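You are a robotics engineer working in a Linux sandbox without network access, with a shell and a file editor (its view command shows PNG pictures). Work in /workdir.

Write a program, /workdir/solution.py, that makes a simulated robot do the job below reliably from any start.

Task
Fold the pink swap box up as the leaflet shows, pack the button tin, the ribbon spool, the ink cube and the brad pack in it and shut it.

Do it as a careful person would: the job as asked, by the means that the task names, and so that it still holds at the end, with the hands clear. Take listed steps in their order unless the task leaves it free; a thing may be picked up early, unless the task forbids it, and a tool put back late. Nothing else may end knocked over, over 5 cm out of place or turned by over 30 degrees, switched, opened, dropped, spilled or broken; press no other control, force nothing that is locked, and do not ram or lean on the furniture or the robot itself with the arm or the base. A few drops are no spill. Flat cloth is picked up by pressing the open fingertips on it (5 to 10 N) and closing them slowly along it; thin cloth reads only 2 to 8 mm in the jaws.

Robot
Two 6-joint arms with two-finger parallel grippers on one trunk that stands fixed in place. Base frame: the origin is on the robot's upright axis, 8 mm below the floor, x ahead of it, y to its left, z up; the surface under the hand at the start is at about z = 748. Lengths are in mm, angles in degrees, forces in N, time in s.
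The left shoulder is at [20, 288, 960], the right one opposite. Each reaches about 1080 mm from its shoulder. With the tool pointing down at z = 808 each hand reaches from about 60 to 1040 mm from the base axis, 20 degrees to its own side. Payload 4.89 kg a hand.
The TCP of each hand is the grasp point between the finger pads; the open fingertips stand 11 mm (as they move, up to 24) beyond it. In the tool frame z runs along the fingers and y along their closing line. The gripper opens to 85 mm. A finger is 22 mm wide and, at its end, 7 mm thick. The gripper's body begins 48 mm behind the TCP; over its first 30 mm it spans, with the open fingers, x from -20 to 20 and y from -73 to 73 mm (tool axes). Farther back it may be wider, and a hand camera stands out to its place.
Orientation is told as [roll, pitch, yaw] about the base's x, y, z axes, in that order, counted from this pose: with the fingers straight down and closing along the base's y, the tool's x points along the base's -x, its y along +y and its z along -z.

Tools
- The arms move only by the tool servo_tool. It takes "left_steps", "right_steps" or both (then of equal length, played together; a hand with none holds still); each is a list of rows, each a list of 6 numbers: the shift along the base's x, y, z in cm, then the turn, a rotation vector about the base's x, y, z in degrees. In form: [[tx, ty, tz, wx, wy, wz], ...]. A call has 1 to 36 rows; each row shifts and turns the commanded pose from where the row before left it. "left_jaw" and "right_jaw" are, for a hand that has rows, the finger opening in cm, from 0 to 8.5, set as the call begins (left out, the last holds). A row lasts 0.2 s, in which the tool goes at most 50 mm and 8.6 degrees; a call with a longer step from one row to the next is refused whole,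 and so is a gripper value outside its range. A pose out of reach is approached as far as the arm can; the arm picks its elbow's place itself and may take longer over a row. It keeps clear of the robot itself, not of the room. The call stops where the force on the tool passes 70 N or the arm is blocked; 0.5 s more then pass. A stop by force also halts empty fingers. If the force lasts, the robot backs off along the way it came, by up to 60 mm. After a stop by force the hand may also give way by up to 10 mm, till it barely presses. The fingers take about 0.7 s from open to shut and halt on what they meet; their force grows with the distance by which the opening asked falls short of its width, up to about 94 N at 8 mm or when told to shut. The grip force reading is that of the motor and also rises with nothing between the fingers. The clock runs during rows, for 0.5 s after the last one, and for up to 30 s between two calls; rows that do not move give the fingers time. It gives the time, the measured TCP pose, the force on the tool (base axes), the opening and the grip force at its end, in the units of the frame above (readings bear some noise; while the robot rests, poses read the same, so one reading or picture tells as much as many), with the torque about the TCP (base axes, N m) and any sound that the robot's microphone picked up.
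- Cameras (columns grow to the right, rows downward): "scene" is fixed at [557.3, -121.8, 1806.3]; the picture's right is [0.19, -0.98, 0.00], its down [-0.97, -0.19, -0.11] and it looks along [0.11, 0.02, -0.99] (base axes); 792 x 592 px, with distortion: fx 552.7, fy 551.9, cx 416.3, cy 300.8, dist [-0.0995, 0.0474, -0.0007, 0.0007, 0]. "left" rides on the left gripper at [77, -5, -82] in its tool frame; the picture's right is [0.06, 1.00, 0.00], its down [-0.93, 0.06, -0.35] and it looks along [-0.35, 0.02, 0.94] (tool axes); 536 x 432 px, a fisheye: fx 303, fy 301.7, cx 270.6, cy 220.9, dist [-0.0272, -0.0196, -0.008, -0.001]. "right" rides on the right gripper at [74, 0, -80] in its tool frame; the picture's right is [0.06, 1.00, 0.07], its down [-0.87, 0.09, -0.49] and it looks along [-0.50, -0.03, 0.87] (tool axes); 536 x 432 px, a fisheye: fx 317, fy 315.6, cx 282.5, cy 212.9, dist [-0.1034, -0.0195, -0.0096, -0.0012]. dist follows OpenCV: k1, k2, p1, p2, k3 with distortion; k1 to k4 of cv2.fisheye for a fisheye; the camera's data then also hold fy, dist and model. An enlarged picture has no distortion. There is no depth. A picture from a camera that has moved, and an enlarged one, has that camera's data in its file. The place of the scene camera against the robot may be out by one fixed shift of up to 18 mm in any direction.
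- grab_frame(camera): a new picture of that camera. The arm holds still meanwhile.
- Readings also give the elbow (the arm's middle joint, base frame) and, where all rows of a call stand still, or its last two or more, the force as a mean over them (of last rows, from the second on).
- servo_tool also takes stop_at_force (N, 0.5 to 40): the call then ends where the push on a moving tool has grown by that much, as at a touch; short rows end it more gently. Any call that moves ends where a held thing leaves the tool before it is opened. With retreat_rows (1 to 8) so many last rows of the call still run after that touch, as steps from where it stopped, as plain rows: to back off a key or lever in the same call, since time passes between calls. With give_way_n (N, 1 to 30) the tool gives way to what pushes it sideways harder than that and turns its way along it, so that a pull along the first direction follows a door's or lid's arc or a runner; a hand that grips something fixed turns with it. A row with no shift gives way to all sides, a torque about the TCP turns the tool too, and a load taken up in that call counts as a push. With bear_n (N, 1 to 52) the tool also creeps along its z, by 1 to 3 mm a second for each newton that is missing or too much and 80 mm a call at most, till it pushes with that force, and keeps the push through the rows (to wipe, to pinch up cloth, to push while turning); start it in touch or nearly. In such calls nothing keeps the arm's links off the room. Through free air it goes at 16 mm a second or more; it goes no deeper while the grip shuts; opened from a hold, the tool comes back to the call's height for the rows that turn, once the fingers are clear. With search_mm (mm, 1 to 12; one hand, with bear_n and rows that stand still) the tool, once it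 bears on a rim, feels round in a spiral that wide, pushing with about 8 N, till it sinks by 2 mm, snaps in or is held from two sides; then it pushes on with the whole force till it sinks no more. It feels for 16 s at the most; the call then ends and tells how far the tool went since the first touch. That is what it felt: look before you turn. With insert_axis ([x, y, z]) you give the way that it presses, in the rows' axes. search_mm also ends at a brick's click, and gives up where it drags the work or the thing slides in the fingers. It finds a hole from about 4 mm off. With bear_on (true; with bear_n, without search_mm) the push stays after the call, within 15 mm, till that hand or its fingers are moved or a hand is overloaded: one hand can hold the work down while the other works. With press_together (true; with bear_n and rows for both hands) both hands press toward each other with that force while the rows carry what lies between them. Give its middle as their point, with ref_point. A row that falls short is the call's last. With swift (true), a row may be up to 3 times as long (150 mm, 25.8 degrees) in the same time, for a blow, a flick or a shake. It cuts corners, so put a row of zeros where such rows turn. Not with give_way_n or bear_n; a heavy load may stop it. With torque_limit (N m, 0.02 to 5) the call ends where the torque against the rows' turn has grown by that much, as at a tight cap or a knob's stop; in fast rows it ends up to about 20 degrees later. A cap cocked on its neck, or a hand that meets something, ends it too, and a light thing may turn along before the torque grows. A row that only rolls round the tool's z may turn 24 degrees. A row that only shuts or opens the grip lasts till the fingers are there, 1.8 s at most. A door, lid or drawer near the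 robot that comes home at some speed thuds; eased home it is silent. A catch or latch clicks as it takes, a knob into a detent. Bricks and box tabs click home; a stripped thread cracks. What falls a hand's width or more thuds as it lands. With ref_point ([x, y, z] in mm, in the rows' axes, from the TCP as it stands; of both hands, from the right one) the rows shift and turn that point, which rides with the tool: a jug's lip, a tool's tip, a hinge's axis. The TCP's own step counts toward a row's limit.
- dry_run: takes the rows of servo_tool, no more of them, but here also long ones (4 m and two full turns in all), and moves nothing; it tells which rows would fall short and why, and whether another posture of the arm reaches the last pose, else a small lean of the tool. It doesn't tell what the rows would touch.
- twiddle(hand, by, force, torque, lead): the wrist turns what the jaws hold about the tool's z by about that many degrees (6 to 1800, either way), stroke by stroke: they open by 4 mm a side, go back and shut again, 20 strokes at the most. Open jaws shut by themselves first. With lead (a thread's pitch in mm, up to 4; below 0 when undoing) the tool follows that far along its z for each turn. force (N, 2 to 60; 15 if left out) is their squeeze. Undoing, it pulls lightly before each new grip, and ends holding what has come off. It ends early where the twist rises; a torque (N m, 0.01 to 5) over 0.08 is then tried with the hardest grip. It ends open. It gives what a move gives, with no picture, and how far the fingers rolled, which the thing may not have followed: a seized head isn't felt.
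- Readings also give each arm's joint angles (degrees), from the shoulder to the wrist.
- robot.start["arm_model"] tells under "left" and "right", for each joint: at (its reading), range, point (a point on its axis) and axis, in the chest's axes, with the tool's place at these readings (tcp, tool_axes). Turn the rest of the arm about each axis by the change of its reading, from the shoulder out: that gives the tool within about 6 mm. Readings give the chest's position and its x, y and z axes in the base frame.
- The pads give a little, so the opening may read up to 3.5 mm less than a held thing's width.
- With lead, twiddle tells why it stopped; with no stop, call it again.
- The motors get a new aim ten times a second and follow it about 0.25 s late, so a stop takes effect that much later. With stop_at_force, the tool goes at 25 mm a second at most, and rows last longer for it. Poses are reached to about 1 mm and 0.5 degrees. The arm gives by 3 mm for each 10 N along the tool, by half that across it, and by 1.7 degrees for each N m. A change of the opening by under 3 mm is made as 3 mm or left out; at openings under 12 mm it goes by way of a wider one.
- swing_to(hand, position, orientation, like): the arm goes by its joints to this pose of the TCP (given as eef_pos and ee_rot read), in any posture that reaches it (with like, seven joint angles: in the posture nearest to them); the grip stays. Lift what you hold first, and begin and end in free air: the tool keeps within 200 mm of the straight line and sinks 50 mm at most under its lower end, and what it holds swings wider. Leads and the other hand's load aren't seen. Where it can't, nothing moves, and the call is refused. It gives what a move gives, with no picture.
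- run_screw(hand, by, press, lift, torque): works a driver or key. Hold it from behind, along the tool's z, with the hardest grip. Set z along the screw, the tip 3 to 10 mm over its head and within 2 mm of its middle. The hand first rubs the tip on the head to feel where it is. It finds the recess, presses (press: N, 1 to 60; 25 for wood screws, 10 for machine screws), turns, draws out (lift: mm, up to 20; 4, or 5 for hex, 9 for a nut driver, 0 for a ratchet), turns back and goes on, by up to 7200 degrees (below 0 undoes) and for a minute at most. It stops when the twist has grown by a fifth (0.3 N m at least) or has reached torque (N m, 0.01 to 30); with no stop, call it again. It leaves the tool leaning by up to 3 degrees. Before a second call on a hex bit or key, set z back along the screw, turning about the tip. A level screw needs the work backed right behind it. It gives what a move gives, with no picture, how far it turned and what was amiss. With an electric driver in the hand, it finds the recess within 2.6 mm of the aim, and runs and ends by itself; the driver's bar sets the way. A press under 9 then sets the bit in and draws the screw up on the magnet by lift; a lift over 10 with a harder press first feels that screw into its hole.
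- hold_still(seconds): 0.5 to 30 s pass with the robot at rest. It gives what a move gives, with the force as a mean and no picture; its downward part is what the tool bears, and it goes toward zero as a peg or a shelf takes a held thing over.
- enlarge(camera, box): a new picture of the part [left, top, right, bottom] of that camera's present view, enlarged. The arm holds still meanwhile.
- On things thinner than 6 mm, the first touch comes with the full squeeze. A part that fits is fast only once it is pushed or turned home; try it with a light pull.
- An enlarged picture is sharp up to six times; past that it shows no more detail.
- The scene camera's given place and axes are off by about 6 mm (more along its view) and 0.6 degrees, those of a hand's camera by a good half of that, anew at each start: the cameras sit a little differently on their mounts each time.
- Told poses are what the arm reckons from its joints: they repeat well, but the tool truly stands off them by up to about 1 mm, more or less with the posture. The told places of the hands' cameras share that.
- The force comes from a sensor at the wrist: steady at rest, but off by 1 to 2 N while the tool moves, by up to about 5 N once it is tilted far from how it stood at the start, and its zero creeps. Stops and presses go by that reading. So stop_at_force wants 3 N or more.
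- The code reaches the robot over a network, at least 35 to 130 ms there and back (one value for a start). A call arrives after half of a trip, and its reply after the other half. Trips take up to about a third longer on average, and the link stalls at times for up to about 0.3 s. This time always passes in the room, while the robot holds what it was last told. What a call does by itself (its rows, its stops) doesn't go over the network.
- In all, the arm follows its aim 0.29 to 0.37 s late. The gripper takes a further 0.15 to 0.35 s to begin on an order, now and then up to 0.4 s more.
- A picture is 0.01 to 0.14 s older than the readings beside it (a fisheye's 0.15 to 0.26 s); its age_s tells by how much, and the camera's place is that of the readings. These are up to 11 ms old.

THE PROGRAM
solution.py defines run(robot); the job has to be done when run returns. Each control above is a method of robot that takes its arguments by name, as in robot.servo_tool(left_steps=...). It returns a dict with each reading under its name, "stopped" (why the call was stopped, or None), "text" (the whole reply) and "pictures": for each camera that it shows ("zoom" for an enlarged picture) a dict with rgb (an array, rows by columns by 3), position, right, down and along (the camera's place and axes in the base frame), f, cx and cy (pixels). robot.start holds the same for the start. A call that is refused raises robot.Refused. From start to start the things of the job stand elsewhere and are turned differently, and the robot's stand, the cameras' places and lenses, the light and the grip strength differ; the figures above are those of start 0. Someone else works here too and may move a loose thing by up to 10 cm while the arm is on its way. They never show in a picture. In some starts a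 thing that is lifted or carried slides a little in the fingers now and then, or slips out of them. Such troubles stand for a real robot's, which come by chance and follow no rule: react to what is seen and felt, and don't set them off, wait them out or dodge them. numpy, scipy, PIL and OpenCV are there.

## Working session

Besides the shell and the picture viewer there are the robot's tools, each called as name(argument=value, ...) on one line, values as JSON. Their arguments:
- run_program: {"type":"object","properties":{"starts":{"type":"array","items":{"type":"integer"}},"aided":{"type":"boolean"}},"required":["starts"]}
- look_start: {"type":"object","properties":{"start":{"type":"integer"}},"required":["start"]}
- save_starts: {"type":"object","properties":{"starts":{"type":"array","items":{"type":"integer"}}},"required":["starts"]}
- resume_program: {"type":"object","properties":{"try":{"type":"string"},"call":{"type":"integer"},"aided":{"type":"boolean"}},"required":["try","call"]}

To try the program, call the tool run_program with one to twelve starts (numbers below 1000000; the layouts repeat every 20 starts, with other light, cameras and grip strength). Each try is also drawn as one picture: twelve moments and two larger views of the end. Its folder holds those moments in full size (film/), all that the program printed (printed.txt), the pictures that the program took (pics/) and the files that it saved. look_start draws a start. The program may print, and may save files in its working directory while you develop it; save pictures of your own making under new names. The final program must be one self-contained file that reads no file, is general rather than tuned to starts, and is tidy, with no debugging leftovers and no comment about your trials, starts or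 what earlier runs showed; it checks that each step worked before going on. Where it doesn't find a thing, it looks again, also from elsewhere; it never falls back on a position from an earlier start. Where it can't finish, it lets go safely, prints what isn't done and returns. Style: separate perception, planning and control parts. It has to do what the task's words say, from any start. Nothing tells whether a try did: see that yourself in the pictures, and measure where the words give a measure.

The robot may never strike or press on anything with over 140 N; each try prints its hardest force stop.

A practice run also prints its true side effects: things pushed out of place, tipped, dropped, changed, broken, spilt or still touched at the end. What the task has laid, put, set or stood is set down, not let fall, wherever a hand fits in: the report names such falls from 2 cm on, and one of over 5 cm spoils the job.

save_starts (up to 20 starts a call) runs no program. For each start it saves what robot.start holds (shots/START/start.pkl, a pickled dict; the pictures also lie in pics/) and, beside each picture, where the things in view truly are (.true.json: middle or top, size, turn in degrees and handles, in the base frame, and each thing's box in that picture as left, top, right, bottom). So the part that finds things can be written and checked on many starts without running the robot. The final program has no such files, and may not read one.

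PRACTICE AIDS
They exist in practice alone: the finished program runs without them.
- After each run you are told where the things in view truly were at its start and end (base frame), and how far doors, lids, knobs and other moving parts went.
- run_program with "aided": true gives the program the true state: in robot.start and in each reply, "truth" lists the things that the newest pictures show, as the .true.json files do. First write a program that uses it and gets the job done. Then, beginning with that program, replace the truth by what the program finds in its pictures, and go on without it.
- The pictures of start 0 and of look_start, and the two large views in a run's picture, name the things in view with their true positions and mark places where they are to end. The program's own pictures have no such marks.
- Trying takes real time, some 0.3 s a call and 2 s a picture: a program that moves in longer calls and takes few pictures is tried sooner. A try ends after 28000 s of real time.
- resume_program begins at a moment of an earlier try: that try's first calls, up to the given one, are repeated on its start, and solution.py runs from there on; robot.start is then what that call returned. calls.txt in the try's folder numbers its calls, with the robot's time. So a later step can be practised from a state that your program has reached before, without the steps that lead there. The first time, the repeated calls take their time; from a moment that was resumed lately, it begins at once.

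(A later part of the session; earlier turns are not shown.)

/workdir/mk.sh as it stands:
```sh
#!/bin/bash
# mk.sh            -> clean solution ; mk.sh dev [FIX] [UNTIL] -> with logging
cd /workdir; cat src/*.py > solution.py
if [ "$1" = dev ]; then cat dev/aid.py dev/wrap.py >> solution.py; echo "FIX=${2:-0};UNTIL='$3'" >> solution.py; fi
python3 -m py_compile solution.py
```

```bash
cat /tmp/mock_new.txt
```

```text
0 l37 r35 l37 l39 r39 l36 l39 r38 r37 r21 l38 l39 S45:37 S-195:34 S150:32 Fr40 Fr39 Fr39 Fr39 l36 | t=496 calls=234 pics=67 cpu=66
1 l37 l18 r39 l37 l37 l39 l36 l29 r36 r12 l37 l39 S120:27 S-195:30 S15:35 Fr39 Fr39 Fr39 Fr39 l36 | t=489 calls=234 pics=67 cpu=53
2 l37 r35 l37 l39 r39 l39 l38 r38 r37 r21 l38 l39 S45:37 S-90:33 S30:35 Fr39 Fr39 Fr39 Fr39 l36 | t=490 calls=234 pics=67 cpu=63
3 l37 D[12 -8] r35 l39 l39 r38 l39 l39 r38 r36 r21 D[ 12 -62] l38 l39 S60:24 S-75:33 S30:35 Fr39 Fr39 Fr39 Fr40 l36 | t=508 calls=248 pics=73 cpu=59
4 l37 r35 r39 l38 r39 l39 l38 r38 r37 r21 l22 l39 S150:27 S-210:26 S30:35 Fr39 Fr40 Fr39 Fr39 l35 | t=494 calls=234 pics=67 cpu=62
5 l37 D[28 38] r35 l39 l39 r25 l38 l39 r38 r36 r21 l38 l39 S45:24 S-75:33 S45:34 Fr39 Fr39 Fr39 Fr38 l35 | t=499 calls=241 pics=70 cpu=57
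6 l37 D[-14  -5] r35 l39 l39 l38 r38 l39 r38 l37 l21 D[ 24 -24] r38 r39 S0:35 S-195:26 S255:11 Fr39 Fr39 Fr39 Fr37 l31 | t=517 calls=248 pics=73 cpu=59
7 l37 r35 l37 l39 r39 l24 l38 r38 r37 r21 l38 l39 S45:37 S-90:32 S45:35 Fr39 Fr39 Fr39 Fr39 l36 | t=490 calls=234 pics=67 cpu=62
8 l37 D[-14  -5] r35 l39 l39 l37 r36 l39 r38 l37 l21 D[  5 -14] r38 r39 S105:36 S-210:26 S165:13 Fr39 Fr39 Fr39 Fr36 l21 | t=513 calls=248 pics=73 cpu=66
9 l37 D[ 28 -10] l34 l38 l39 r38 l39 l38 r38 r36 l21 D[  8 -67] l38 l39 S195:27 S-180:28 S-15:35 Fr38 Fr39 Fr39 Fr39 l36 | t=518 calls=248 pics=73 cpu=58
10 l37 D[29 -8] l35 l39 l39 r38 r39 l39 r38 r36 l21 D[-20 -72] l38 l39 S75:23 S-60:37 S45:34 Fr39 Fr39 Fr39 Fr39 l35 | t=517 calls=248 pics=73 cpu=57
11 l37 r34 l39 l39 l38 r38 l38 r38 l36 l21 r38 r39 S15:35 S-60:24 S75:30 Fr37 Fr36 Fr39 Fr34 r32 | t=494 calls=234 pics=67 cpu=48
12 l37 r35 l39 l39 r38 r39 l39 r38 l25 l21 D[ 86 -65] r24 r38 S30:38 S-255:25 S105:26 Fr30 Fr39 Fr39 Fr39 r28 | t=512 calls=241 pics=70 cpu=73
13 r37 D[32 10] l35 r39 l39 r38 l38 l38 r38 D[17 12] l32 l21 D[ -2 -15] l37 l39 S-135:36 S45:24 S105:33 Fr39 Fr39 Fr39 Fr39 l36 | t=521 calls=255 pics=76 cpu=50
14 l37 D[21  4] r35 l39 l39 r37 r39 l39 r38 D[-12  63] r27 r11 D[ -1 -54] l38 l38 S150:24 S-165:34 S45:34 Fr31 Fr37 Fr29 Fr35 l35 | t=530 calls=255 pics=76 cpu=60
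15 r37 l35 r39 l39 r38 l39 r38 l38 r37 r7 l38 l39 S0:38 S-150:31 S105:33 Fr39 Fr39 Fr39 Fr37 l36 | t=493 calls=234 pics=67 cpu=55
16 l37 l35 r39 l39 l38 l39 r38 l38 D[14 26] r36 r21 D[ 52 -62] l38 l39 S-15:38 S-90:32 S30:35 Fr38 Fr39 Fr39 Fr39 l35 | t=513 calls=248 pics=73 cpu=51
17 l35 D[-29 -69] l20 r39 l39 r39 l39 l36 l29 r36 r21 l38 l39 S75:37 S-165:35 S75:34 Fl37 Fl39 Fl39 Fl39 l36 | t=505 calls=241 pics=70 cpu=46
18 l22 D[  7 175] l35 l39 r39 l39 r38 r38 l35 l37 l7 r39 r39 S105:30 S-75:31 S-15:27 Fr39 Fr39 Fr39 Fr22 r36 | t=505 calls=241 pics=70 cpu=44
19 l37 r35 l39 r37 l38 r38 l39 r38 l37 l21 D[  -8 -117] r38 r39 S15:34 S-195:30 S90:18 Fr39 Fr39 Fr39 Fr38 r19 | t=512 calls=241 pics=70 cpu=75

real	10m16.869s
user	19m6.422s
sys	0m23.504s
```

```bash
cd /workdir && ./mk.sh && awk 'length>110' solution.py | wc -l && cp solution.py dev/solution_127.py && cp -r src dev/src_127
```

```text
0
```

run_program(starts=[470,471,472,473,474,475,476,477,478,479])

```text
start 470: the program ran to its end; ended at 850 s after 478 calls; force stops 0; side effects: none; picture: runs/127_start470/film.png
truly, at the start (base frame, mm): pink swap box middle [596.0, -17.0, 732.0], turned -74.0 degrees; button tin middle [644.0, -278.0, 745.0], turned 26.0 degrees; pink swap box inside top [598.0, -17.0, 733.0], turned -74.0 degrees; ribbon spool middle [657.0, -419.0, 746.0], turned -134.0 degrees; ink cube middle [597.0, -359.0, 745.0], turned 159.0 degrees; brad pack middle [688.0, -353.0, 745.0], turned -136.0 degrees; pink swap box left side middle [564.0, 95.0, 732.0], turned to 0.0 degrees (shut 90.0, open 0.0); pink swap box left front ear middle [461.0, 65.0, 732.0], turned to -0.0 degrees (shut 90.0, open 0.0); pink swap box left back ear middle [666.0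, 124.0, 732.0], turned to 0.0 degrees (shut 90.0, open 0.0); pink swap box front wall middle [493.0, -47.0, 732.0], turned to -0.0 degrees (shut 90.0, open 0.0); supplies board middle [644.0, -362.0, 733.0], turned -135.0 degrees; pink swap box back wall middle [699.0, 12.0, 732.0], turned to -0.0 degrees (shut 90.0, open 0.0); pink swap box wall top middle [466.0, -54.0, 732.0], turned to -0.0 degrees (shut 90.0, open 0.0); pink swap box inner wall middle [439.0, -62.0, 732.0], turned to -0.0 degrees (shut 90.0, open 0.0); pink swap box left lid wing middle [770.0, 143.0, 732.0], turned to 0.0 degrees (shut 90.0, open 0.0); pink swap box right side middle [628.0, -130.0, 732.0], turned to 0.0 degrees (shut 90.0, open 0.0)
truly, at the end (base frame, mm): pink swap box middle [560.0, -50.0, 732.0], turned 13.0 degrees; button tin middle [539.0, -83.0, 742.0], turned 40.0 degrees; pink swap box inside top [559.0, -49.0, 733.0], turned 13.0 degrees; ribbon spool middle [521.0, -22.0, 744.0], turned -121.0 degrees; ink cube middle [600.0, -66.0, 743.0], turned -167.0 degrees; brad pack middle [586.0, -9.0, 743.0], turned -77.0 degrees; pink swap box left front ear middle [518.0, -141.0, 757.0], turned to 89.6 degrees (shut 90.0, open 0.0); pink swap box left back ear middle [480.0, 11.0, 757.0], turned to 89.5 degrees (shut 90.0, open 0.0); pink swap box wall top middle [578.0, -127.0, 782.0], turned to 92.6 degrees (shut 90.0, open 0.0); pink swap box back wall middle [541.0, 30.0, 757.0], turned to 87.6 degrees (shut 90.0, open 0.0); pink swap box left side middle [471.0, -71.0, 757.0], turned to 90.9 degrees (shut 90.0, open 0.0); pink swap box left lid wing middle [476.0, -66.0, 760.0], turned to 95.3 degrees (shut 90.0, open 0.0); pink swap box lid middle [558.0, -43.0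, 779.0], turned to 94.4 degrees (shut 90.0, open 0.0); pink swap box front wall middle [579.0, -130.0, 757.0], turned to 89.4 degrees (shut 90.0, open 0.0); pink swap box inner wall middle [577.0, -123.0, 757.0], turned to 86.6 degrees (shut 90.0, open 0.0); pink swap box lid flap middle [576.0, -119.0, 756.0], turned to 85.3 degrees (shut 90.0, open 0.0)
truly, parts that move: pink swap box left side turns from 90 (shut) to 0 (open) degrees: 0 at the start, 0 to 159.3 on the way, 90.9 at the end; pink swap box left front ear turns from 90 (shut) to 0 (open) degrees: -0 at the start, -73.4 to 148.9 on the way, 89.6 at the end; pink swap box left back ear turns from 90 (shut) to 0 (open) degrees: 0 at the start, -73.3 to 151.6 on the way, 89.5 at the end; pink swap box front wall turns from 90 (shut) to 0 (open) degrees: -0 at the start, -0 to 90.5 on the way, 89.4 at the end; pink swap box back wall turns from 90 (shut) to 0 (open) degrees: -0 at the start, -0.4 to 90.5 on the way, 87.6 at the end; pink swap box wall top turns from 90 (shut) to 0 (open) degrees: -0 at the start, -0 to 98.4 on the way, 92.6 at the end; pink swap box inner wall turns from 90 (shut) to 0 (open) degrees: -0 at the start, -0 to 116.7 on the way, 86.6 at the end; pink swap box left lid wing turns from 90 (shut) to 0 (open) degrees: 0 at the start, 0 to 163.1 on the way, 95.3 at the end
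The box is folded, packed and shut.

start 471: the program ran to its end; ended at 739 s after 404 calls; force stops 0; side effects: none; picture: runs/127_start471/film.png
truly, at the start (base frame, mm): pink swap box middle [519.0, -1.0, 741.0], turned -144.0 degrees; button tin middle [454.0, -421.0, 756.0], turned 32.0 degrees; pink swap box inside top [520.0, -3.0, 743.0], turned -144.0 degrees; ribbon spool middle [414.0, -314.0, 757.0], turned -10.0 degrees; ink cube middle [474.0, -344.0, 756.0], turned 52.0 degrees; brad pack middle [390.0, -367.0, 755.0], turned -16.0 degrees; pink swap box right side middle [424.0, -69.0, 741.0], turned to 0.0 degrees (shut 90.0, open 0.0); pink swap box right back ear middle [486.0, -155.0, 741.0], turned to 0.0 degrees (shut 90.0, open 0.0); pink swap box back wall middle [581.0, -88.0, 741.0], turned to -0.0 degrees (shut 90.0, open 0.0); pink swap box right front ear middle [361.0, 18.0, 741.0], turned to -0.0 degrees (shut 90.0, open 0.0); pink swap box front wall middle [457.0, 86.0, 741.0], turned to -0.0 degrees (shut 90.0, open 0.0); pink swap box wall top middle [440.0, 109.0, 741.0], turned to -0.0 degrees (shut 90.0, open 0.0); pink swap box left side middle [614.0, 67.0, 741.0], turned to 0.0 degrees (shut 90.0, open 0.0); pink swap box inner wall middle [424.0, 131.0, 741.0], turned to -0.0 degrees (shut 90.0, open 0.0); supplies board middle [432.0, -366.0, 743.0], turned 52.0 degrees; pink swap box right lid wing middle [556.0, -235.0, 741.0], turned to 0.0 degrees (shut 90.0, open 0.0)
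truly, at the end (base frame, mm): pink swap box middle [532.0, -4.0, 741.0], turned -113.0 degrees; button tin middle [520.0, 34.0, 752.0], turned 39.0 degrees; pink swap box inside top [533.0, -5.0, 743.0], turned -113.0 degrees; ribbon spool middle [578.0, 8.0, 753.0], turned 28.0 degrees; ink cube middle [493.0, -27.0, 752.0], turned 67.0 degrees; brad pack middle [553.0, -53.0, 752.0], turned -23.0 degrees; pink swap box wall top middle [459.0, 26.0, 791.0], turned to 92.8 degrees (shut 90.0, open 0.0); pink swap box right side middle [496.0, -88.0, 766.0], turned to 91.3 degrees (shut 90.0, open 0.0); pink swap box right lid wing middle [502.0, -85.0, 769.0], turned to 93.3 degrees (shut 90.0, open 0.0); pink swap box front wall middle [456.0, 28.0, 766.0], turned to 89.4 degrees (shut 90.0, open 0.0); pink swap box right front ear middle [435.0, -31.0, 766.0], turned to 89.6 degrees (shut 90.0, open 0.0); pink swap box inner wall middle [463.0, 25.0, 766.0], turned to 86.4 degrees (shut 90.0, open 0.0); pink swap box lid flap middle [467.0, 23.0, 764.0], turned to 85.0 degrees (shut 90.0, open 0.0); pink swap box left side middle [567.0, 80.0, 766.0], turned to 90.0 degrees (shut 90.0, open 0.0); pink swap box left lid wing middle [570.0, 73.0, 769.0], turned to 92.2 degrees (shut 90.0, open 0.0); pink swap box lid middle [538.0, -7.0, 788.0], turned to 94.7 degrees (shut 90.0, open 0.0)
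truly, parts that move: pink swap box right side turns from 90 (shut) to 0 (open) degrees: 0 at the start, 0 to 158.7 on the way, 91.3 at the end; pink swap box right back ear turns from 90 (shut) to 0 (open) degrees: 0 at the start, -71.6 to 151.8 on the way, 89.5 at the end; pink swap box back wall turns from 90 (shut) to 0 (open) degrees: -0 at the start, -0.4 to 90.5 on the way, 87.7 at the end; pink swap box right front ear turns from 90 (shut) to 0 (open) degrees: -0 at the start, -71.7 to 150.3 on the way, 89.6 at the end; pink swap box front wall turns from 90 (shut) to 0 (open) degrees: -0 at the start, -0 to 90.5 on the way, 89.4 at the end; pink swap box wall top turns from 90 (shut) to 0 (open) degrees: -0 at the start, -0 to 98.3 on the way, 92.8 at the end; pink swap box left side turns from 90 (shut) to 0 (open) degrees: 0 at the start, 0 to 158.8 on the way, 90 at the end; pink swap box inner wall turns from 90 (shut) to 0 (open) degrees: -0 at the start, -0 to 115.6 on the way, 86.4 at the end
The box is folded, packed and shut.

start 472: the program ran to its end; ended at 801 s after 437 calls; force stops 0; side effects: none; picture: runs/127_start472/film.png
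truly, at the start (base frame, mm): pink swap box middle [610.0, -37.0, 743.0], turned -87.0 degrees; button tin middle [682.0, -399.0, 756.0], turned -26.0 degrees; pink swap box inside top [612.0, -37.0, 744.0], turned -87.0 degrees; ribbon spool middle [803.0, -363.0, 757.0], turned 121.0 degrees; ink cube middle [704.0, -343.0, 757.0], turned -49.0 degrees; brad pack middle [735.0, -432.0, 756.0], turned -123.0 degrees; pink swap box front wall middle [504.0, -43.0, 743.0], turned to -0.0 degrees (shut 90.0, open 0.0); pink swap box wall top middle [475.0, -44.0, 743.0], turned to -0.0 degrees (shut 90.0, open 0.0); pink swap box left side middle [604.0, 80.0, 743.0], turned to 0.0 degrees (shut 90.0, open 0.0); pink swap box left front ear middle [496.0, 73.0, 743.0], turned to -0.0 degrees (shut 90.0, open 0.0); pink swap box inner wall middle [448.0, -46.0, 743.0], turned to -0.0 degrees (shut 90.0, open 0.0); pink swap box right side middle [617.0, -153.0, 743.0], turned to 0.0 degrees (shut 90.0, open 0.0); pink swap box right front ear middle [510.0, -159.0, 743.0], turned to -0.0 degrees (shut 90.0, open 0.0); pink swap box back wall middle [717.0, -31.0, 743.0], turned to -0.0 degrees (shut 90.0, open 0.0); pink swap box left back ear middle [710.0, 86.0, 743.0], turned to 0.0 degrees (shut 90.0, open 0.0); pink swap box right back ear middle [723.0, -147.0, 743.0], turned to 0.0 degrees (shut 90.0, open 0.0)
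truly, at the end (base frame, mm): pink swap box middle [601.0, -129.0, 743.0], turned 153.0 degrees; button tin middle [639.0, -119.0, 753.0], turned -54.0 degrees; pink swap box inside top [600.0, -131.0, 744.0], turned 153.0 degrees; ribbon spool middle [611.0, -177.0, 755.0], turned 119.0 degrees; ink cube middle [580.0, -93.0, 754.0], turned -28.0 degrees; brad pack middle [551.0, -147.0, 753.0], turned -118.0 degrees; pink swap box right back ear middle [509.0, -171.0, 768.0], turned to 89.5 degrees (shut 90.0, open 0.0); pink swap box back wall middle [564.0, -203.0, 768.0], turned to 87.6 degrees (shut 90.0, open 0.0); pink swap box wall top middle [637.0, -59.0, 793.0], turned to 93.8 degrees (shut 90.0, open 0.0); pink swap box right side middle [520.0, -88.0, 768.0], turned to 90.3 degrees (shut 90.0, open 0.0); pink swap box right lid wing middle [524.0, -95.0, 771.0], turned to 96.8 degrees (shut 90.0, open 0.0); pink swap box lid middle [598.0, -136.0, 790.0], turned to 94.5 degrees (shut 90.0, open 0.0); pink swap box front wall middle [638.0, -56.0, 768.0], turned to 89.5 degrees (shut 90.0, open 0.0); pink swap box inner wall middle [635.0, -63.0, 768.0], turned to 85.4 degrees (shut 90.0, open 0.0); pink swap box left back ear middle [622.0, -228.0, 768.0], turned to 89.5 degrees (shut 90.0, open 0.0); pink swap box lid flap middle [633.0, -67.0, 766.0], turned to 85.2 degrees (shut 90.0, open 0.0)
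truly, parts that move: pink swap box front wall turns from 90 (shut) to 0 (open) degrees: -0 at the start, -0 to 90.5 on the way, 89.5 at the end; pink swap box wall top turns from 90 (shut) to 0 (open) degrees: -0 at the start, -0.6 to 98.4 on the way, 93.8 at the end; pink swap box left side turns from 90 (shut) to 0 (open) degrees: 0 at the start, 0 to 160.1 on the way, 90.6 at the end; pink swap box left front ear turns from 90 (shut) to 0 (open) degrees: -0 at the start, -75.9 to 149 on the way, 89.6 at the end; pink swap box inner wall turns from 90 (shut) to 0 (open) degrees: -0 at the start, -1.1 to 111.4 on the way, 85.4 at the end; pink swap box right side turns from 90 (shut) to 0 (open) degrees: 0 at the start, 0 to 159.5 on the way, 90.3 at the end; pink swap box right front ear turns from 90 (shut) to 0 (open) degrees: -0 at the start, -74 to 148.1 on the way, 89.6 at the end; pink swap box back wall turns from 90 (shut) to 0 (open) degrees: -0 at the start, -0.2 to 90.5 on the way, 87.6 at the end
The box is folded, packed and shut.

start 473: the program ran to its end; ended at 811 s after 477 calls; force stops 0; side effects: none; picture: runs/127_start473/film.png
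truly, at the start (base frame, mm): pink swap box middle [486.0, 154.0, 751.0], turned -81.0 degrees; button tin middle [634.0, -194.0, 765.0], turned 137.0 degrees; pink swap box inside top [488.0, 154.0, 753.0], turned -81.0 degrees; ribbon spool middle [616.0, -89.0, 766.0], turned 23.0 degrees; ink cube middle [666.0, -134.0, 765.0], turned 141.0 degrees; brad pack middle [576.0, -155.0, 765.0], turned -14.0 degrees; supplies board middle [628.0, -142.0, 753.0], turned 38.0 degrees; pink swap box back wall middle [592.0, 171.0, 751.0], turned to -0.0 degrees (shut 90.0, open 0.0); pink swap box left side middle [468.0, 269.0, 751.0], turned to 0.0 degrees (shut 90.0, open 0.0); pink swap box left back ear middle [573.0, 286.0, 751.0], turned to 0.0 degrees (shut 90.0, open 0.0); pink swap box right side middle [504.0, 39.0, 751.0], turned to 0.0 degrees (shut 90.0, open 0.0); pink swap box right back ear middle [609.0, 55.0, 751.0], turned to 0.0 degrees (shut 90.0, open 0.0); pink swap box front wall middle [381.0, 137.0, 751.0], turned to -0.0 degrees (shut 90.0, open 0.0); pink swap box lid middle [692.0, 186.0, 751.0], turned to 0.0 degrees (shut 90.0, open 0.0); pink swap box wall top middle [353.0, 133.0, 751.0], turned to -0.0 degrees (shut 90.0, open 0.0); pink swap box left lid wing middle [679.0, 292.0, 751.0], turned to 0.0 degrees (shut 90.0, open 0.0)
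truly, at the end (base frame, mm): pink swap box middle [542.0, 144.0, 751.0], turned -68.0 degrees; button tin middle [508.0, 161.0, 762.0], turned 158.0 degrees; pink swap box inside top [544.0, 145.0, 753.0], turned -68.0 degrees; ribbon spool middle [565.0, 187.0, 763.0], turned 15.0 degrees; ink cube middle [526.0, 100.0, 762.0], turned 112.0 degrees; brad pack middle [589.0, 125.0, 762.0], turned 22.0 degrees; pink swap box wall top middle [470.0, 114.0, 801.0], turned to 90.7 degrees (shut 90.0, open 0.0); pink swap box right front ear middle [493.0, 57.0, 776.0], turned to 89.6 degrees (shut 90.0, open 0.0); pink swap box left side middle [508.0, 228.0, 776.0], turned to 90.1 degrees (shut 90.0, open 0.0); pink swap box left lid wing middle [514.0, 224.0, 779.0], turned to 96.5 degrees (shut 90.0, open 0.0); pink swap box front wall middle [467.0, 113.0, 776.0], turned to 89.4 degrees (shut 90.0, open 0.0); pink swap box inner wall middle [473.0, 116.0, 776.0], turned to 88.5 degrees (shut 90.0, open 0.0); pink swap box right side middle [577.0, 59.0, 776.0], turned to 90.0 degrees (shut 90.0, open 0.0); pink swap box right lid wing middle [579.0, 67.0, 779.0], turned to 96.4 degrees (shut 90.0, open 0.0); pink swap box lid flap middle [477.0, 117.0, 774.0], turned to 85.1 degrees (shut 90.0, open 0.0); pink swap box lid middle [549.0, 147.0, 798.0], turned to 94.6 degrees (shut 90.0, open 0.0)
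truly, parts that move: pink swap box back wall turns from 90 (shut) to 0 (open) degrees: -0 at the start, -0.1 to 90.5 on the way, 87.6 at the end; pink swap box left side turns from 90 (shut) to 0 (open) degrees: 0 at the start, 0 to 160.1 on the way, 90.1 at the end; pink swap box left back ear turns from 90 (shut) to 0 (open) degrees: 0 at the start, -75.9 to 149.5 on the way, 89.5 at the end; pink swap box right side turns from 90 (shut) to 0 (open) degrees: 0 at the start, 0 to 159.3 on the way, 90 at the end; pink swap box right back ear turns from 90 (shut) to 0 (open) degrees: 0 at the start, -73.4 to 149.1 on the way, 89.5 at the end; pink swap box front wall turns from 90 (shut) to 0 (open) degrees: -0 at the start, -0 to 90.6 on the way, 89.4 at the end; pink swap box lid turns from 90 (shut) to 0 (open) degrees: 0 at the start, 0 to 94.6 on the way, 94.6 at the end; pink swap box wall top turns from 90 (shut) to 0 (open) degrees: -0 at the start, -0 to 98 on the way, 90.7 at the end
The box is folded, packed and shut.

start 474: the program ran to its end; ended at 824 s after 463 calls; force stops 0; side effects: none; picture: runs/127_start474/film.png
truly, at the start (base frame, mm): pink swap box middle [503.0, -179.0, 750.0], turned -55.0 degrees; button tin middle [374.0, -430.0, 765.0], turned 73.0 degrees; pink swap box inside top [505.0, -178.0, 752.0], turned -55.0 degrees; ribbon spool middle [415.0, -574.0, 765.0], turned -76.0 degrees; ink cube middle [342.0, -563.0, 765.0], turned 160.0 degrees; brad pack middle [440.0, -466.0, 764.0], turned 127.0 degrees; pink swap box left back ear middle [525.0, -23.0, 750.0], turned to 0.0 degrees (shut 90.0, open 0.0); pink swap box back wall middle [591.0, -118.0, 750.0], turned to -0.0 degrees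 (shut 90.0, open 0.0); pink swap box left lid wing middle [617.0, 28.0, 750.0], turned to 0.0 degrees (shut 90.0, open 0.0); pink swap box lid middle [675.0, -61.0, 750.0], turned to 0.0 degrees (shut 90.0, open 0.0); pink swap box left side middle [437.0, -83.0, 750.0], turned to 0.0 degrees (shut 90.0, open 0.0); supplies board middle [405.0, -509.0, 752.0], turned -108.0 degrees; pink swap box right back ear middle [657.0, -215.0, 750.0], turned to 0.0 degrees (shut 90.0, open 0.0); pink swap box lid flap middle [755.0, -6.0, 750.0], turned to 0.0 degrees (shut 90.0, open 0.0); pink swap box right lid wing middle [738.0, -147.0, 750.0], turned to 0.0 degrees (shut 90.0, open 0.0); pink swap box right side middle [570.0, -275.0, 750.0], turned to 0.0 degrees (shut 90.0, open 0.0)
truly, at the end (base frame, mm): pink swap box middle [558.0, -163.0, 750.0], turned -148.0 degrees; button tin middle [570.0, -126.0, 762.0], turned 76.0 degrees; pink swap box inside top [559.0, -165.0, 752.0], turned -148.0 degrees; ribbon spool middle [605.0, -176.0, 762.0], turned -74.0 degrees; ink cube middle [511.0, -157.0, 762.0], turned 123.0 degrees; brad pack middle [548.0, -213.0, 761.0], turned 122.0 degrees; pink swap box wall top middle [516.0, -97.0, 800.0], turned to 91.1 degrees (shut 90.0, open 0.0); pink swap box right lid wing middle [488.0, -213.0, 778.0], turned to 95.8 degrees (shut 90.0, open 0.0); pink swap box right side middle [480.0, -212.0, 776.0], turned to 90.1 degrees (shut 90.0, open 0.0); pink swap box front wall middle [514.0, -94.0, 776.0], turned to 89.4 degrees (shut 90.0, open 0.0); pink swap box inner wall middle [518.0, -100.0, 776.0], turned to 88.1 degrees (shut 90.0, open 0.0); pink swap box lid flap middle [520.0, -104.0, 774.0], turned to 85.1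 degrees (shut 90.0, open 0.0); pink swap box right back ear middle [546.0, -264.0, 775.0], turned to 89.5 degrees (shut 90.0, open 0.0); pink swap box lid middle [561.0, -169.0, 797.0], turned to 94.6 degrees (shut 90.0, open 0.0); pink swap box back wall middle [602.0, -233.0, 776.0], turned to 87.6 degrees (shut 90.0, open 0.0); pink swap box left lid wing middle [632.0, -122.0, 778.0], turned to 94.7 degrees (shut 90.0, open 0.0)
truly, parts that move: pink swap box left back ear turns from 90 (shut) to 0 (open) degrees: 0 at the start, -72.8 to 149.1 on the way, 89.5 at the end; pink swap box back wall turns from 90 (shut) to 0 (open) degrees: -0 at the start, -0.1 to 90.5 on the way, 87.6 at the end; pink swap box left lid wing turns from 90 (shut) to 0 (open) degrees: 0 at the start, 0 to 163.1 on the way, 94.7 at the end; pink swap box lid turns from 90 (shut) to 0 (open) degrees: 0 at the start, 0 to 94.6 on the way, 94.6 at the end; pink swap box left side turns from 90 (shut) to 0 (open) degrees: 0 at the start, 0 to 159.1 on the way, 90 at the end; pink swap box right back ear turns from 90 (shut) to 0 (open) degrees: 0 at the start, -73.2 to 149.1 on the way, 89.5 at the end; pink swap box lid flap turns from 90 (shut) to 0 (open) degrees: 0 at the start, -2.3 to 114.7 on the way, 85.1 at the end; pink swap box right lid wing turns from 90 (shut) to 0 (open) degrees: 0 at the start, 0 to 164.7 on the way, 95.8 at the end
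The box is folded, packed and shut.

start 475: the program ran to its end; ended at 804 s after 431 calls; force stops 0; side effects: none; picture: runs/127_start475/film.png
truly, at the start (base frame, mm): pink swap box middle [671.0, 24.0, 739.0], turned 20.0 degrees; button tin middle [696.0, -286.0, 753.0], turned 78.0 degrees; pink swap box inside top [670.0, 26.0, 740.0], turned 20.0 degrees; ribbon spool middle [559.0, -368.0, 753.0], turned 149.0 degrees; ink cube middle [594.0, -253.0, 753.0], turned -5.0 degrees; brad pack middle [646.0, -361.0, 752.0], turned -37.0 degrees; pink swap box left side middle [561.0, -15.0, 739.0], turned to 0.0 degrees (shut 90.0, open 0.0); pink swap box left back ear middle [526.0, 85.0, 739.0], turned to 0.0 degrees (shut 90.0, open 0.0); supplies board middle [628.0, -326.0, 740.0], turned 166.0 degrees; pink swap box back wall middle [635.0, 125.0, 739.0], turned to -0.0 degrees (shut 90.0, open 0.0); pink swap box left front ear middle [597.0, -116.0, 739.0], turned to -0.0 degrees (shut 90.0, open 0.0); pink swap box front wall middle [707.0, -76.0, 739.0], turned to -0.0 degrees (shut 90.0, open 0.0); pink swap box left lid wing middle [500.0, 188.0, 739.0], turned to 0.0 degrees (shut 90.0, open 0.0); pink swap box wall top middle [716.0, -103.0, 739.0], turned to -0.0 degrees (shut 90.0, open 0.0); pink swap box lid middle [601.0, 220.0, 739.0], turned to 0.0 degrees (shut 90.0, open 0.0); pink swap box inner wall middle [726.0, -129.0, 739.0], turned to -0.0 degrees (shut 90.0, open 0.0)
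truly, at the end (base frame, mm): pink swap box middle [682.0, 30.0, 739.0], turned -26.0 degrees; button tin middle [645.0, 20.0, 750.0], turned 82.0 degrees; pink swap box inside top [683.0, 31.0, 740.0], turned -26.0 degrees; ribbon spool middle [672.0, 79.0, 750.0], turned 153.0 degrees; ink cube middle [701.0, -12.0, 750.0], turned -26.0 degrees; brad pack middle [730.0, 50.0, 749.0], turned -116.0 degrees; pink swap box wall top middle [648.0, -41.0, 789.0], turned to 89.0 degrees (shut 90.0, open 0.0); pink swap box left lid wing middle [608.0, 71.0, 766.0], turned to 95.8 degrees (shut 90.0, open 0.0); pink swap box left front ear middle [592.0, -14.0, 763.0], turned to 89.6 degrees (shut 90.0, open 0.0); pink swap box front wall middle [646.0, -44.0, 764.0], turned to 89.4 degrees (shut 90.0, open 0.0); pink swap box left side middle [600.0, 70.0, 764.0], turned to 91.4 degrees (shut 90.0, open 0.0); pink swap box left back ear middle [660.0, 128.0, 763.0], turned to 89.5 degrees (shut 90.0, open 0.0); pink swap box inner wall middle [649.0, -37.0, 764.0], turned to 90.2 degrees (shut 90.0, open 0.0); pink swap box lid flap middle [651.0, -33.0, 762.0], turned to 84.9 degrees (shut 90.0, open 0.0); pink swap box lid middle [685.0, 36.0, 785.0], turned to 94.8 degrees (shut 90.0, open 0.0); pink swap box back wall middle [718.0, 104.0, 764.0], turned to 87.7 degrees (shut 90.0, open 0.0)
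truly, parts that move: pink swap box left side turns from 90 (shut) to 0 (open) degrees: 0 at the start, 0 to 160 on the way, 91.4 at the end; pink swap box left back ear turns from 90 (shut) to 0 (open) degrees: 0 at the start, -75.5 to 152 on the way, 89.5 at the end; pink swap box back wall turns from 90 (shut) to 0 (open) degrees: -0 at the start, -1.4 to 90.5 on the way, 87.7 at the end; pink swap box left front ear turns from 90 (shut) to 0 (open) degrees: -0 at the start, -75.6 to 152.4 on the way, 89.6 at the end; pink swap box front wall turns from 90 (shut) to 0 (open) degrees: -0 at the start, -0 to 90.5 on the way, 89.4 at the end; pink swap box left lid wing turns from 90 (shut) to 0 (open) degrees: 0 at the start, 0 to 164.4 on the way, 95.8 at the end; pink swap box wall top turns from 90 (shut) to 0 (open) degrees: -0 at the start, -0 to 97.9 on the way, 89 at the end; pink swap box lid turns from 90 (shut) to 0 (open) degrees: 0 at the start, -0.1 to 94.8 on the way, 94.8 at the end
The box is folded, packed and shut.

start 476: the program ran to its end; ended at 808 s after 446 calls; force stops 0; side effects: none; picture: runs/127_start476/film.png
truly, at the start (base frame, mm): pink swap box middle [544.0, -21.0, 746.0], turned 28.0 degrees; button tin middle [603.0, -308.0, 760.0], turned 95.0 degrees; pink swap box inside top [544.0, -20.0, 747.0], turned 28.0 degrees; ribbon spool middle [573.0, -399.0, 760.0], turned 170.0 degrees; ink cube middle [519.0, -333.0, 759.0], turned 42.0 degrees; brad pack middle [638.0, -360.0, 758.0], turned -157.0 degrees; pink swap box front wall middle [595.0, -115.0, 746.0], turned to -0.0 degrees (shut 90.0, open 0.0); pink swap box right side middle [647.0, 34.0, 746.0], turned to -0.0 degrees (shut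 90.0, open 0.0); supplies board middle [598.0, -340.0, 747.0], turned -145.0 degrees; pink swap box back wall middle [493.0, 73.0, 746.0], turned to -0.0 degrees (shut 90.0, open 0.0); pink swap box wall top middle [609.0, -140.0, 746.0], turned to -0.0 degrees (shut 90.0, open 0.0); pink swap box left side middle [442.0, -77.0, 746.0], turned to 0.0 degrees (shut 90.0, open 0.0); pink swap box right front ear middle [698.0, -60.0, 746.0], turned to -0.0 degrees (shut 90.0, open 0.0); pink swap box right back ear middle [596.0, 128.0, 746.0], turned to 0.0 degrees (shut 90.0, open 0.0); pink swap box inner wall middle [622.0, -165.0, 746.0], turned to 0.0 degrees (shut 90.0, open 0.0); pink swap box left front ear middle [493.0, -171.0, 746.0], turned to -0.0 degrees (shut 90.0, open 0.0)
truly, at the end (base frame, mm): pink swap box middle [621.0, -32.0, 746.0], turned -44.0 degrees; button tin middle [580.0, -32.0, 757.0], turned 52.0 degrees; pink swap box inside top [623.0, -30.0, 747.0], turned -44.0 degrees; ribbon spool middle [627.0, 19.0, 758.0], turned -174.0 degrees; ink cube middle [627.0, -77.0, 756.0], turned 45.0 degrees; brad pack middle [673.0, -28.0, 756.0], turned -135.0 degrees; pink swap box wall top middle [567.0, -88.0, 796.0], turned to 91.1 degrees (shut 90.0, open 0.0); pink swap box left lid wing middle [564.0, 31.0, 773.0], turned to 96.9 degrees (shut 90.0, open 0.0); pink swap box left side middle [556.0, 32.0, 771.0], turned to 90.1 degrees (shut 90.0, open 0.0); pink swap box front wall middle [564.0, -90.0, 771.0], turned to 89.4 degrees (shut 90.0, open 0.0); pink swap box inner wall middle [569.0, -85.0, 771.0], turned to 88.1 degrees (shut 90.0, open 0.0); pink swap box right front ear middle [611.0, -131.0, 771.0], turned to 89.6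 degrees (shut 90.0, open 0.0); pink swap box lid flap middle [572.0, -82.0, 769.0], turned to 85.1 degrees (shut 90.0, open 0.0); pink swap box left back ear middle [631.0, 69.0, 771.0], turned to 89.5 degrees (shut 90.0, open 0.0); pink swap box left front ear middle [522.0, -44.0, 771.0], turned to 89.6 degrees (shut 90.0, open 0.0); pink swap box lid middle [626.0, -27.0, 793.0], turned to 94.6 degrees (shut 90.0, open 0.0)
truly, parts that move: pink swap box front wall turns from 90 (shut) to 0 (open) degrees: -0 at the start, -0 to 90.5 on the way, 89.4 at the end; pink swap box right side turns from 90 (shut) to 0 (open) degrees: -0 at the start, -0 to 158.7 on the way, 89.9 at the end; pink swap box back wall turns from 90 (shut) to 0 (open) degrees: -0 at the start, -0.6 to 90.5 on the way, 87.7 at the end; pink swap box wall top turns from 90 (shut) to 0 (open) degrees: -0 at the start, -0 to 97.9 on the way, 91.1 at the end; pink swap box left side turns from 90 (shut) to 0 (open) degrees: 0 at the start, 0 to 159 on the way, 90.1 at the end; pink swap box right front ear turns from 90 (shut) to 0 (open) degrees: -0 at the start, -71.6 to 146.9 on the way, 89.6 at the end; pink swap box right back ear turns from 90 (shut) to 0 (open) degrees: 0 at the start, -71.5 to 146.5 on the way, 89.5 at the end; pink swap box inner wall turns from 90 (shut) to 0 (open) degrees: 0 at the start, 0 to 115.9 on the way, 88.1 at the end
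The box is folded, packed and shut.

start 477: the program ran to its end; ended at 798 s after 457 calls; force stops 0; side effects: none; picture: runs/127_start477/film.png
truly, at the start (base frame, mm): pink swap box middle [692.0, 353.0, 732.0], turned -30.0 degrees; button tin middle [935.0, 162.0, 746.0], turned 81.0 degrees; pink swap box inside top [693.0, 354.0, 733.0], turned -30.0 degrees; ribbon spool middle [813.0, 159.0, 746.0], turned -156.0 degrees; ink cube middle [865.0, 202.0, 745.0], turned -155.0 degrees; brad pack middle [885.0, 105.0, 745.0], turned 69.0 degrees; pink swap box left back ear middle [644.0, 503.0, 732.0], turned to 0.0 degrees (shut 90.0, open 0.0); pink swap box left side middle [591.0, 411.0, 732.0], turned to 0.0 degrees (shut 90.0, open 0.0); pink swap box left lid wing middle [706.0, 589.0, 732.0], turned to 0.0 degrees (shut 90.0, open 0.0); pink swap box back wall middle [745.0, 445.0, 732.0], turned to -0.0 degrees (shut 90.0, open 0.0); pink swap box lid middle [796.0, 533.0, 732.0], turned to 0.0 degrees (shut 90.0, open 0.0); pink swap box left front ear middle [537.0, 318.0, 732.0], turned to -0.0 degrees (shut 90.0, open 0.0); pink swap box lid flap middle [844.0, 617.0, 732.0], turned to 0.0 degrees (shut 90.0, open 0.0); pink swap box front wall middle [639.0, 260.0, 732.0], turned to -0.0 degrees (shut 90.0, open 0.0); pink swap box inner wall middle [611.0, 211.0, 732.0], turned to -0.0 degrees (shut 90.0, open 0.0); pink swap box right back ear middle [846.0, 387.0, 732.0], turned to 0.0 degrees (shut 90.0, open 0.0)
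truly, at the end (base frame, mm): pink swap box middle [634.0, 276.0, 732.0], turned -30.0 degrees; button tin middle [597.0, 269.0, 743.0], turned 84.0 degrees; pink swap box inside top [634.0, 277.0, 733.0], turned -30.0 degrees; ribbon spool middle [626.0, 322.0, 743.0], turned -155.0 degrees; ink cube middle [649.0, 235.0, 742.0], turned -120.0 degrees; brad pack middle [679.0, 291.0, 743.0], turned 61.0 degrees; pink swap box wall top middle [594.0, 208.0, 781.0], turned to 94.1 degrees (shut 90.0, open 0.0); pink swap box left lid wing middle [561.0, 321.0, 759.0], turned to 94.5 degrees (shut 90.0, open 0.0); pink swap box left side middle [555.0, 322.0, 757.0], turned to 89.9 degrees (shut 90.0, open 0.0); pink swap box front wall middle [592.0, 205.0, 757.0], turned to 89.5 degrees (shut 90.0, open 0.0); pink swap box inner wall middle [596.0, 211.0, 757.0], turned to 85.0 degrees (shut 90.0, open 0.0); pink swap box right front ear middle [648.0, 176.0, 757.0], turned to 89.6 degrees (shut 90.0, open 0.0); pink swap box lid flap middle [597.0, 214.0, 755.0], turned to 88.0 degrees (shut 90.0, open 0.0); pink swap box left back ear middle [619.0, 375.0, 757.0], turned to 89.6 degrees (shut 90.0, open 0.0); pink swap box lid middle [636.0, 280.0, 779.0], turned to 92.1 degrees (shut 90.0, open 0.0); pink swap box right lid wing middle [710.0, 233.0, 759.0], turned to 87.9 degrees (shut 90.0, open 0.0)
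truly, parts that move: pink swap box left back ear turns from 90 (shut) to 0 (open) degrees: 0 at the start, -75.4 to 151 on the way, 89.6 at the end; pink swap box left side turns from 90 (shut) to 0 (open) degrees: 0 at the start, 0 to 159.9 on the way, 89.9 at the end; pink swap box left lid wing turns from 90 (shut) to 0 (open) degrees: 0 at the start, 0 to 164.7 on the way, 94.5 at the end; pink swap box back wall turns from 90 (shut) to 0 (open) degrees: -0 at the start, -0.2 to 90.5 on the way, 90 at the end; pink swap box lid turns from 90 (shut) to 0 (open) degrees: 0 at the start, 0 to 92.1 on the way, 92.1 at the end; pink swap box left front ear turns from 90 (shut) to 0 (open) degrees: -0 at the start, -75.4 to 150.6 on the way, 89.6 at the end; pink swap box lid flap turns from 90 (shut) to 0 (open) degrees: 0 at the start, -2.3 to 117.1 on the way, 88 at the end; pink swap box front wall turns from 90 (shut) to 0 (open) degrees: -0 at the start, -0 to 90.5 on the way, 89.5 at the end
The box is folded, packed and shut.

start 478: the program ran to its end; ended at 804 s after 449 calls; force stops 0; side effects: none; picture: runs/127_start478/film.png
truly, at the start (base frame, mm): pink swap box middle [779.0, 248.0, 733.0], turned 151.0 degrees; button tin middle [872.0, -94.0, 748.0], turned -65.0 degrees; pink swap box inside top [779.0, 246.0, 735.0], turned 151.0 degrees; ribbon spool middle [911.0, -197.0, 748.0], turned 164.0 degrees; ink cube middle [845.0, -146.0, 748.0], turned -33.0 degrees; brad pack middle [969.0, -107.0, 747.0], turned -52.0 degrees; pink swap box right back ear middle [626.0, 211.0, 733.0], turned to 0.0 degrees (shut 90.0, open 0.0); pink swap box right lid wing middle [585.0, 113.0, 733.0], turned to 0.0 degrees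 (shut 90.0, open 0.0); pink swap box right side middle [677.0, 304.0, 733.0], turned to 0.0 degrees (shut 90.0, open 0.0); pink swap box back wall middle [728.0, 154.0, 733.0], turned to -0.0 degrees (shut 90.0, open 0.0); pink swap box lid middle [679.0, 65.0, 733.0], turned to 0.0 degrees (shut 90.0, open 0.0); pink swap box lid flap middle [633.0, -20.0, 733.0], turned to 0.0 degrees (shut 90.0, open 0.0); pink swap box right front ear middle [729.0, 398.0, 733.0], turned to -0.0 degrees (shut 90.0, open 0.0); pink swap box left back ear middle [831.0, 99.0, 733.0], turned to 0.0 degrees (shut 90.0, open 0.0); pink swap box left lid wing middle [771.0, 11.0, 733.0], turned to 0.0 degrees (shut 90.0, open 0.0); pink swap box front wall middle [831.0, 341.0, 733.0], turned to -0.0 degrees (shut 90.0, open 0.0)
truly, at the end (base frame, mm): pink swap box middle [698.0, 84.0, 733.0], turned 168.0 degrees; button tin middle [732.0, 102.0, 744.0], turned -48.0 degrees; pink swap box inside top [698.0, 82.0, 735.0], turned 168.0 degrees; ribbon spool middle [719.0, 37.0, 745.0], turned 152.0 degrees; ink cube middle [668.0, 113.0, 744.0], turned -13.0 degrees; brad pack middle [654.0, 54.0, 744.0], turned -103.0 degrees; pink swap box right back ear middle [620.0, 20.0, 758.0], turned to 89.5 degrees (shut 90.0, open 0.0); pink swap box back wall middle [681.0, 3.0, 759.0], turned to 87.7 degrees (shut 90.0, open 0.0); pink swap box right side middle [610.0, 103.0, 759.0], turned to 91.3 degrees (shut 90.0, open 0.0); pink swap box right lid wing middle [613.0, 98.0, 761.0], turned to 92.7 degrees (shut 90.0, open 0.0); pink swap box wall top middle [715.0, 160.0, 783.0], turned to 94.3 degrees (shut 90.0, open 0.0); pink swap box lid middle [697.0, 77.0, 781.0], turned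 to 94.3 degrees (shut 90.0, open 0.0); pink swap box front wall middle [716.0, 163.0, 759.0], turned to 89.5 degrees (shut 90.0, open 0.0); pink swap box inner wall middle [714.0, 156.0, 758.0], turned to 84.8 degrees (shut 90.0, open 0.0); pink swap box lid flap middle [714.0, 152.0, 758.0], turned to 85.4 degrees (shut 90.0, open 0.0); pink swap box left back ear middle [743.0, -7.0, 758.0], turned to 89.5 degrees (shut 90.0, open 0.0)
truly, parts that move: pink swap box right back ear turns from 90 (shut) to 0 (open) degrees: 0 at the start, -75.1 to 149.9 on the way, 89.5 at the end; pink swap box right lid wing turns from 90 (shut) to 0 (open) degrees: 0 at the start, 0 to 162.5 on the way, 92.7 at the end; pink swap box right side turns from 90 (shut) to 0 (open) degrees: 0 at the start, 0 to 159.8 on the way, 91.3 at the end; pink swap box back wall turns from 90 (shut) to 0 (open) degrees: -0 at the start, -2.2 to 90.5 on the way, 87.7 at the end; pink swap box lid turns from 90 (shut) to 0 (open) degrees: 0 at the start, -0.9 to 94.3 on the way, 94.3 at the end; pink swap box lid flap turns from 90 (shut) to 0 (open) degrees: 0 at the start, -1.7 to 118.7 on the way, 85.4 at the end; pink swap box right front ear turns from 90 (shut) to 0 (open) degrees: -0 at the start, -75.2 to 150.3 on the way, 89.6 at the end; pink swap box left back ear turns from 90 (shut) to 0 (open) degrees: 0 at the start, -72.7 to 149.4 on the way, 89.5 at the end
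The box is folded, packed and shut.

start 479: the program ran to its end; ended at 833 s after 435 calls; force stops 0; side effects: none; picture: runs/127_start479/film.png
truly, at the start (base frame, mm): pink swap box middle [649.0, -106.0, 739.0], turned -126.0 degrees; button tin middle [628.0, -378.0, 753.0], turned -168.0 degrees; pink swap box inside top [650.0, -107.0, 740.0], turned -126.0 degrees; ribbon spool middle [592.0, -507.0, 754.0], turned 149.0 degrees; ink cube middle [546.0, -399.0, 753.0], turned -147.0 degrees; brad pack middle [689.0, -419.0, 752.0], turned 103.0 degrees; pink swap box front wall middle [563.0, -43.0, 739.0], turned to -0.0 degrees (shut 90.0, open 0.0); pink swap box wall top middle [540.0, -27.0, 739.0], turned to -0.0 degrees (shut 90.0, open 0.0); supplies board middle [624.0, -423.0, 740.0], turned -156.0 degrees; pink swap box inner wall middle [517.0, -10.0, 739.0], turned to -0.0 degrees (shut 90.0, open 0.0); pink swap box left front ear middle [630.0, 51.0, 739.0], turned to -0.0 degrees (shut 90.0, open 0.0); pink swap box right front ear middle [494.0, -137.0, 739.0], turned to -0.0 degrees (shut 90.0, open 0.0); pink swap box left side middle [717.0, -11.0, 739.0], turned to 0.0 degrees (shut 90.0, open 0.0); pink swap box right side middle [581.0, -201.0, 739.0], turned to 0.0 degrees (shut 90.0, open 0.0); pink swap box back wall middle [736.0, -169.0, 739.0], turned to -0.0 degrees (shut 90.0, open 0.0); pink swap box left back ear middle [803.0, -74.0, 739.0], turned to 0.0 degrees (shut 90.0, open 0.0)
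truly, at the end (base frame, mm): pink swap box middle [604.0, -78.0, 739.0], turned -126.0 degrees; button tin middle [601.0, -38.0, 750.0], turned -174.0 degrees; pink swap box inside top [605.0, -79.0, 740.0], turned -126.0 degrees; ribbon spool middle [652.0, -77.0, 751.0], turned 143.0 degrees; ink cube middle [559.0, -90.0, 750.0], turned -127.0 degrees; brad pack middle [611.0, -133.0, 749.0], turned 143.0 degrees; pink swap box wall top middle [540.0, -32.0, 789.0], turned to 92.4 degrees (shut 90.0, open 0.0); pink swap box right side middle [550.0, -152.0, 764.0], turned to 91.4 degrees (shut 90.0, open 0.0); pink swap box right lid wing middle [557.0, -150.0, 766.0], turned to 94.9 degrees (shut 90.0, open 0.0); pink swap box front wall middle [538.0, -30.0, 764.0], turned to 89.4 degrees (shut 90.0, open 0.0); pink swap box inner wall middle [544.0, -34.0, 764.0], turned to 86.8 degrees (shut 90.0, open 0.0); pink swap box lid flap middle [547.0, -37.0, 762.0], turned to 85.0 degrees (shut 90.0, open 0.0); pink swap box lid middle [610.0, -82.0, 786.0], turned to 94.7 degrees (shut 90.0, open 0.0); pink swap box right back ear middle [630.0, -175.0, 763.0], turned to 89.5 degrees (shut 90.0, open 0.0); pink swap box left side middle [658.0, -5.0, 764.0], turned to 90.8 degrees (shut 90.0, open 0.0); pink swap box left lid wing middle [658.0, -12.0, 766.0], turned to 95.4 degrees (shut 90.0, open 0.0)
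truly, parts that move: pink swap box front wall turns from 90 (shut) to 0 (open) degrees: -0 at the start, -0 to 90.5 on the way, 89.4 at the end; pink swap box wall top turns from 90 (shut) to 0 (open) degrees: -0 at the start, -0 to 98.7 on the way, 92.4 at the end; pink swap box inner wall turns from 90 (shut) to 0 (open) degrees: -0 at the start, -0 to 113.7 on the way, 86.8 at the end; pink swap box left front ear turns from 90 (shut) to 0 (open) degrees: -0 at the start, -73.4 to 148.6 on the way, 89.6 at the end; pink swap box right front ear turns from 90 (shut) to 0 (open) degrees: -0 at the start, -76.6 to 149.9 on the way, 89.6 at the end; pink swap box left side turns from 90 (shut) to 0 (open) degrees: 0 at the start, 0 to 159.3 on the way, 90.8 at the end; pink swap box right side turns from 90 (shut) to 0 (open) degrees: 0 at the start, 0 to 160.3 on the way, 91.4 at the end; pink swap box back wall turns from 90 (shut) to 0 (open) degrees: -0 at the start, -0.9 to 90.5 on the way, 87.7 at the end
The box is folded, packed and shut.
```

```bash
cd /workdir && ls runs/127_start470 runs/127_start470/film; cat dev/mont.py | head -30; ls runs/127_start470/pics | tail -8; for s in $(seq 470 479); do echo $s $(ls runs/127_start$s/pics/*.png | wc -l); done
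```

```text
runs/127_start470:
calls.txt
film
film.png
pics
printed.txt
solution.py

runs/127_start470/film:
00_0s.png
01_39s.png
02_62s.png
03_100s.png
04_140s.png
05_205s.png
06_260s.png
07_360s.png
08_456s.png
09_645s.png
10_757s.png
11_850s.png
import sys,glob,cv2,numpy as np,os
# usage: mont.py cols width files...
cols=int(sys.argv[1]);w=int(sys.argv[2]);fs=sys.argv[3:]
h=w*3//4;rows=(len(fs)+cols-1)//cols
M=np.zeros((rows*h,cols*w,3),'uint8')
for i,f in enumerate(fs):
    im=cv2.resize(cv2.imread(f),(w,h),interpolation=cv2.INTER_AREA)
    im=(255*np.clip(im/max(60,np.percentile(im,99.5)),0,1)**0.8).astype('uint8')
    cv2.putText(im,os.path.basename(f)[:-4],(4,16),0,0.55,(0,0,0),3);cv2.putText(im,os.path.basename(f)[:-4],(4,16),0,0.55,(255,255,255),1)
    M[i//cols*h:i//cols*h+h,i%cols*w:i%cols*w+w]=im
cv2.imwrite('/workdir/dev/m.png',M)
505_right.json
505_right.png
526_zoom.json
526_zoom.png
527_zoom.json
527_zoom.png
528_zoom.json
528_zoom.png
470 117
471 107
472 112
473 117
474 117
475 107
476 117
477 117
478 112
479 112
```

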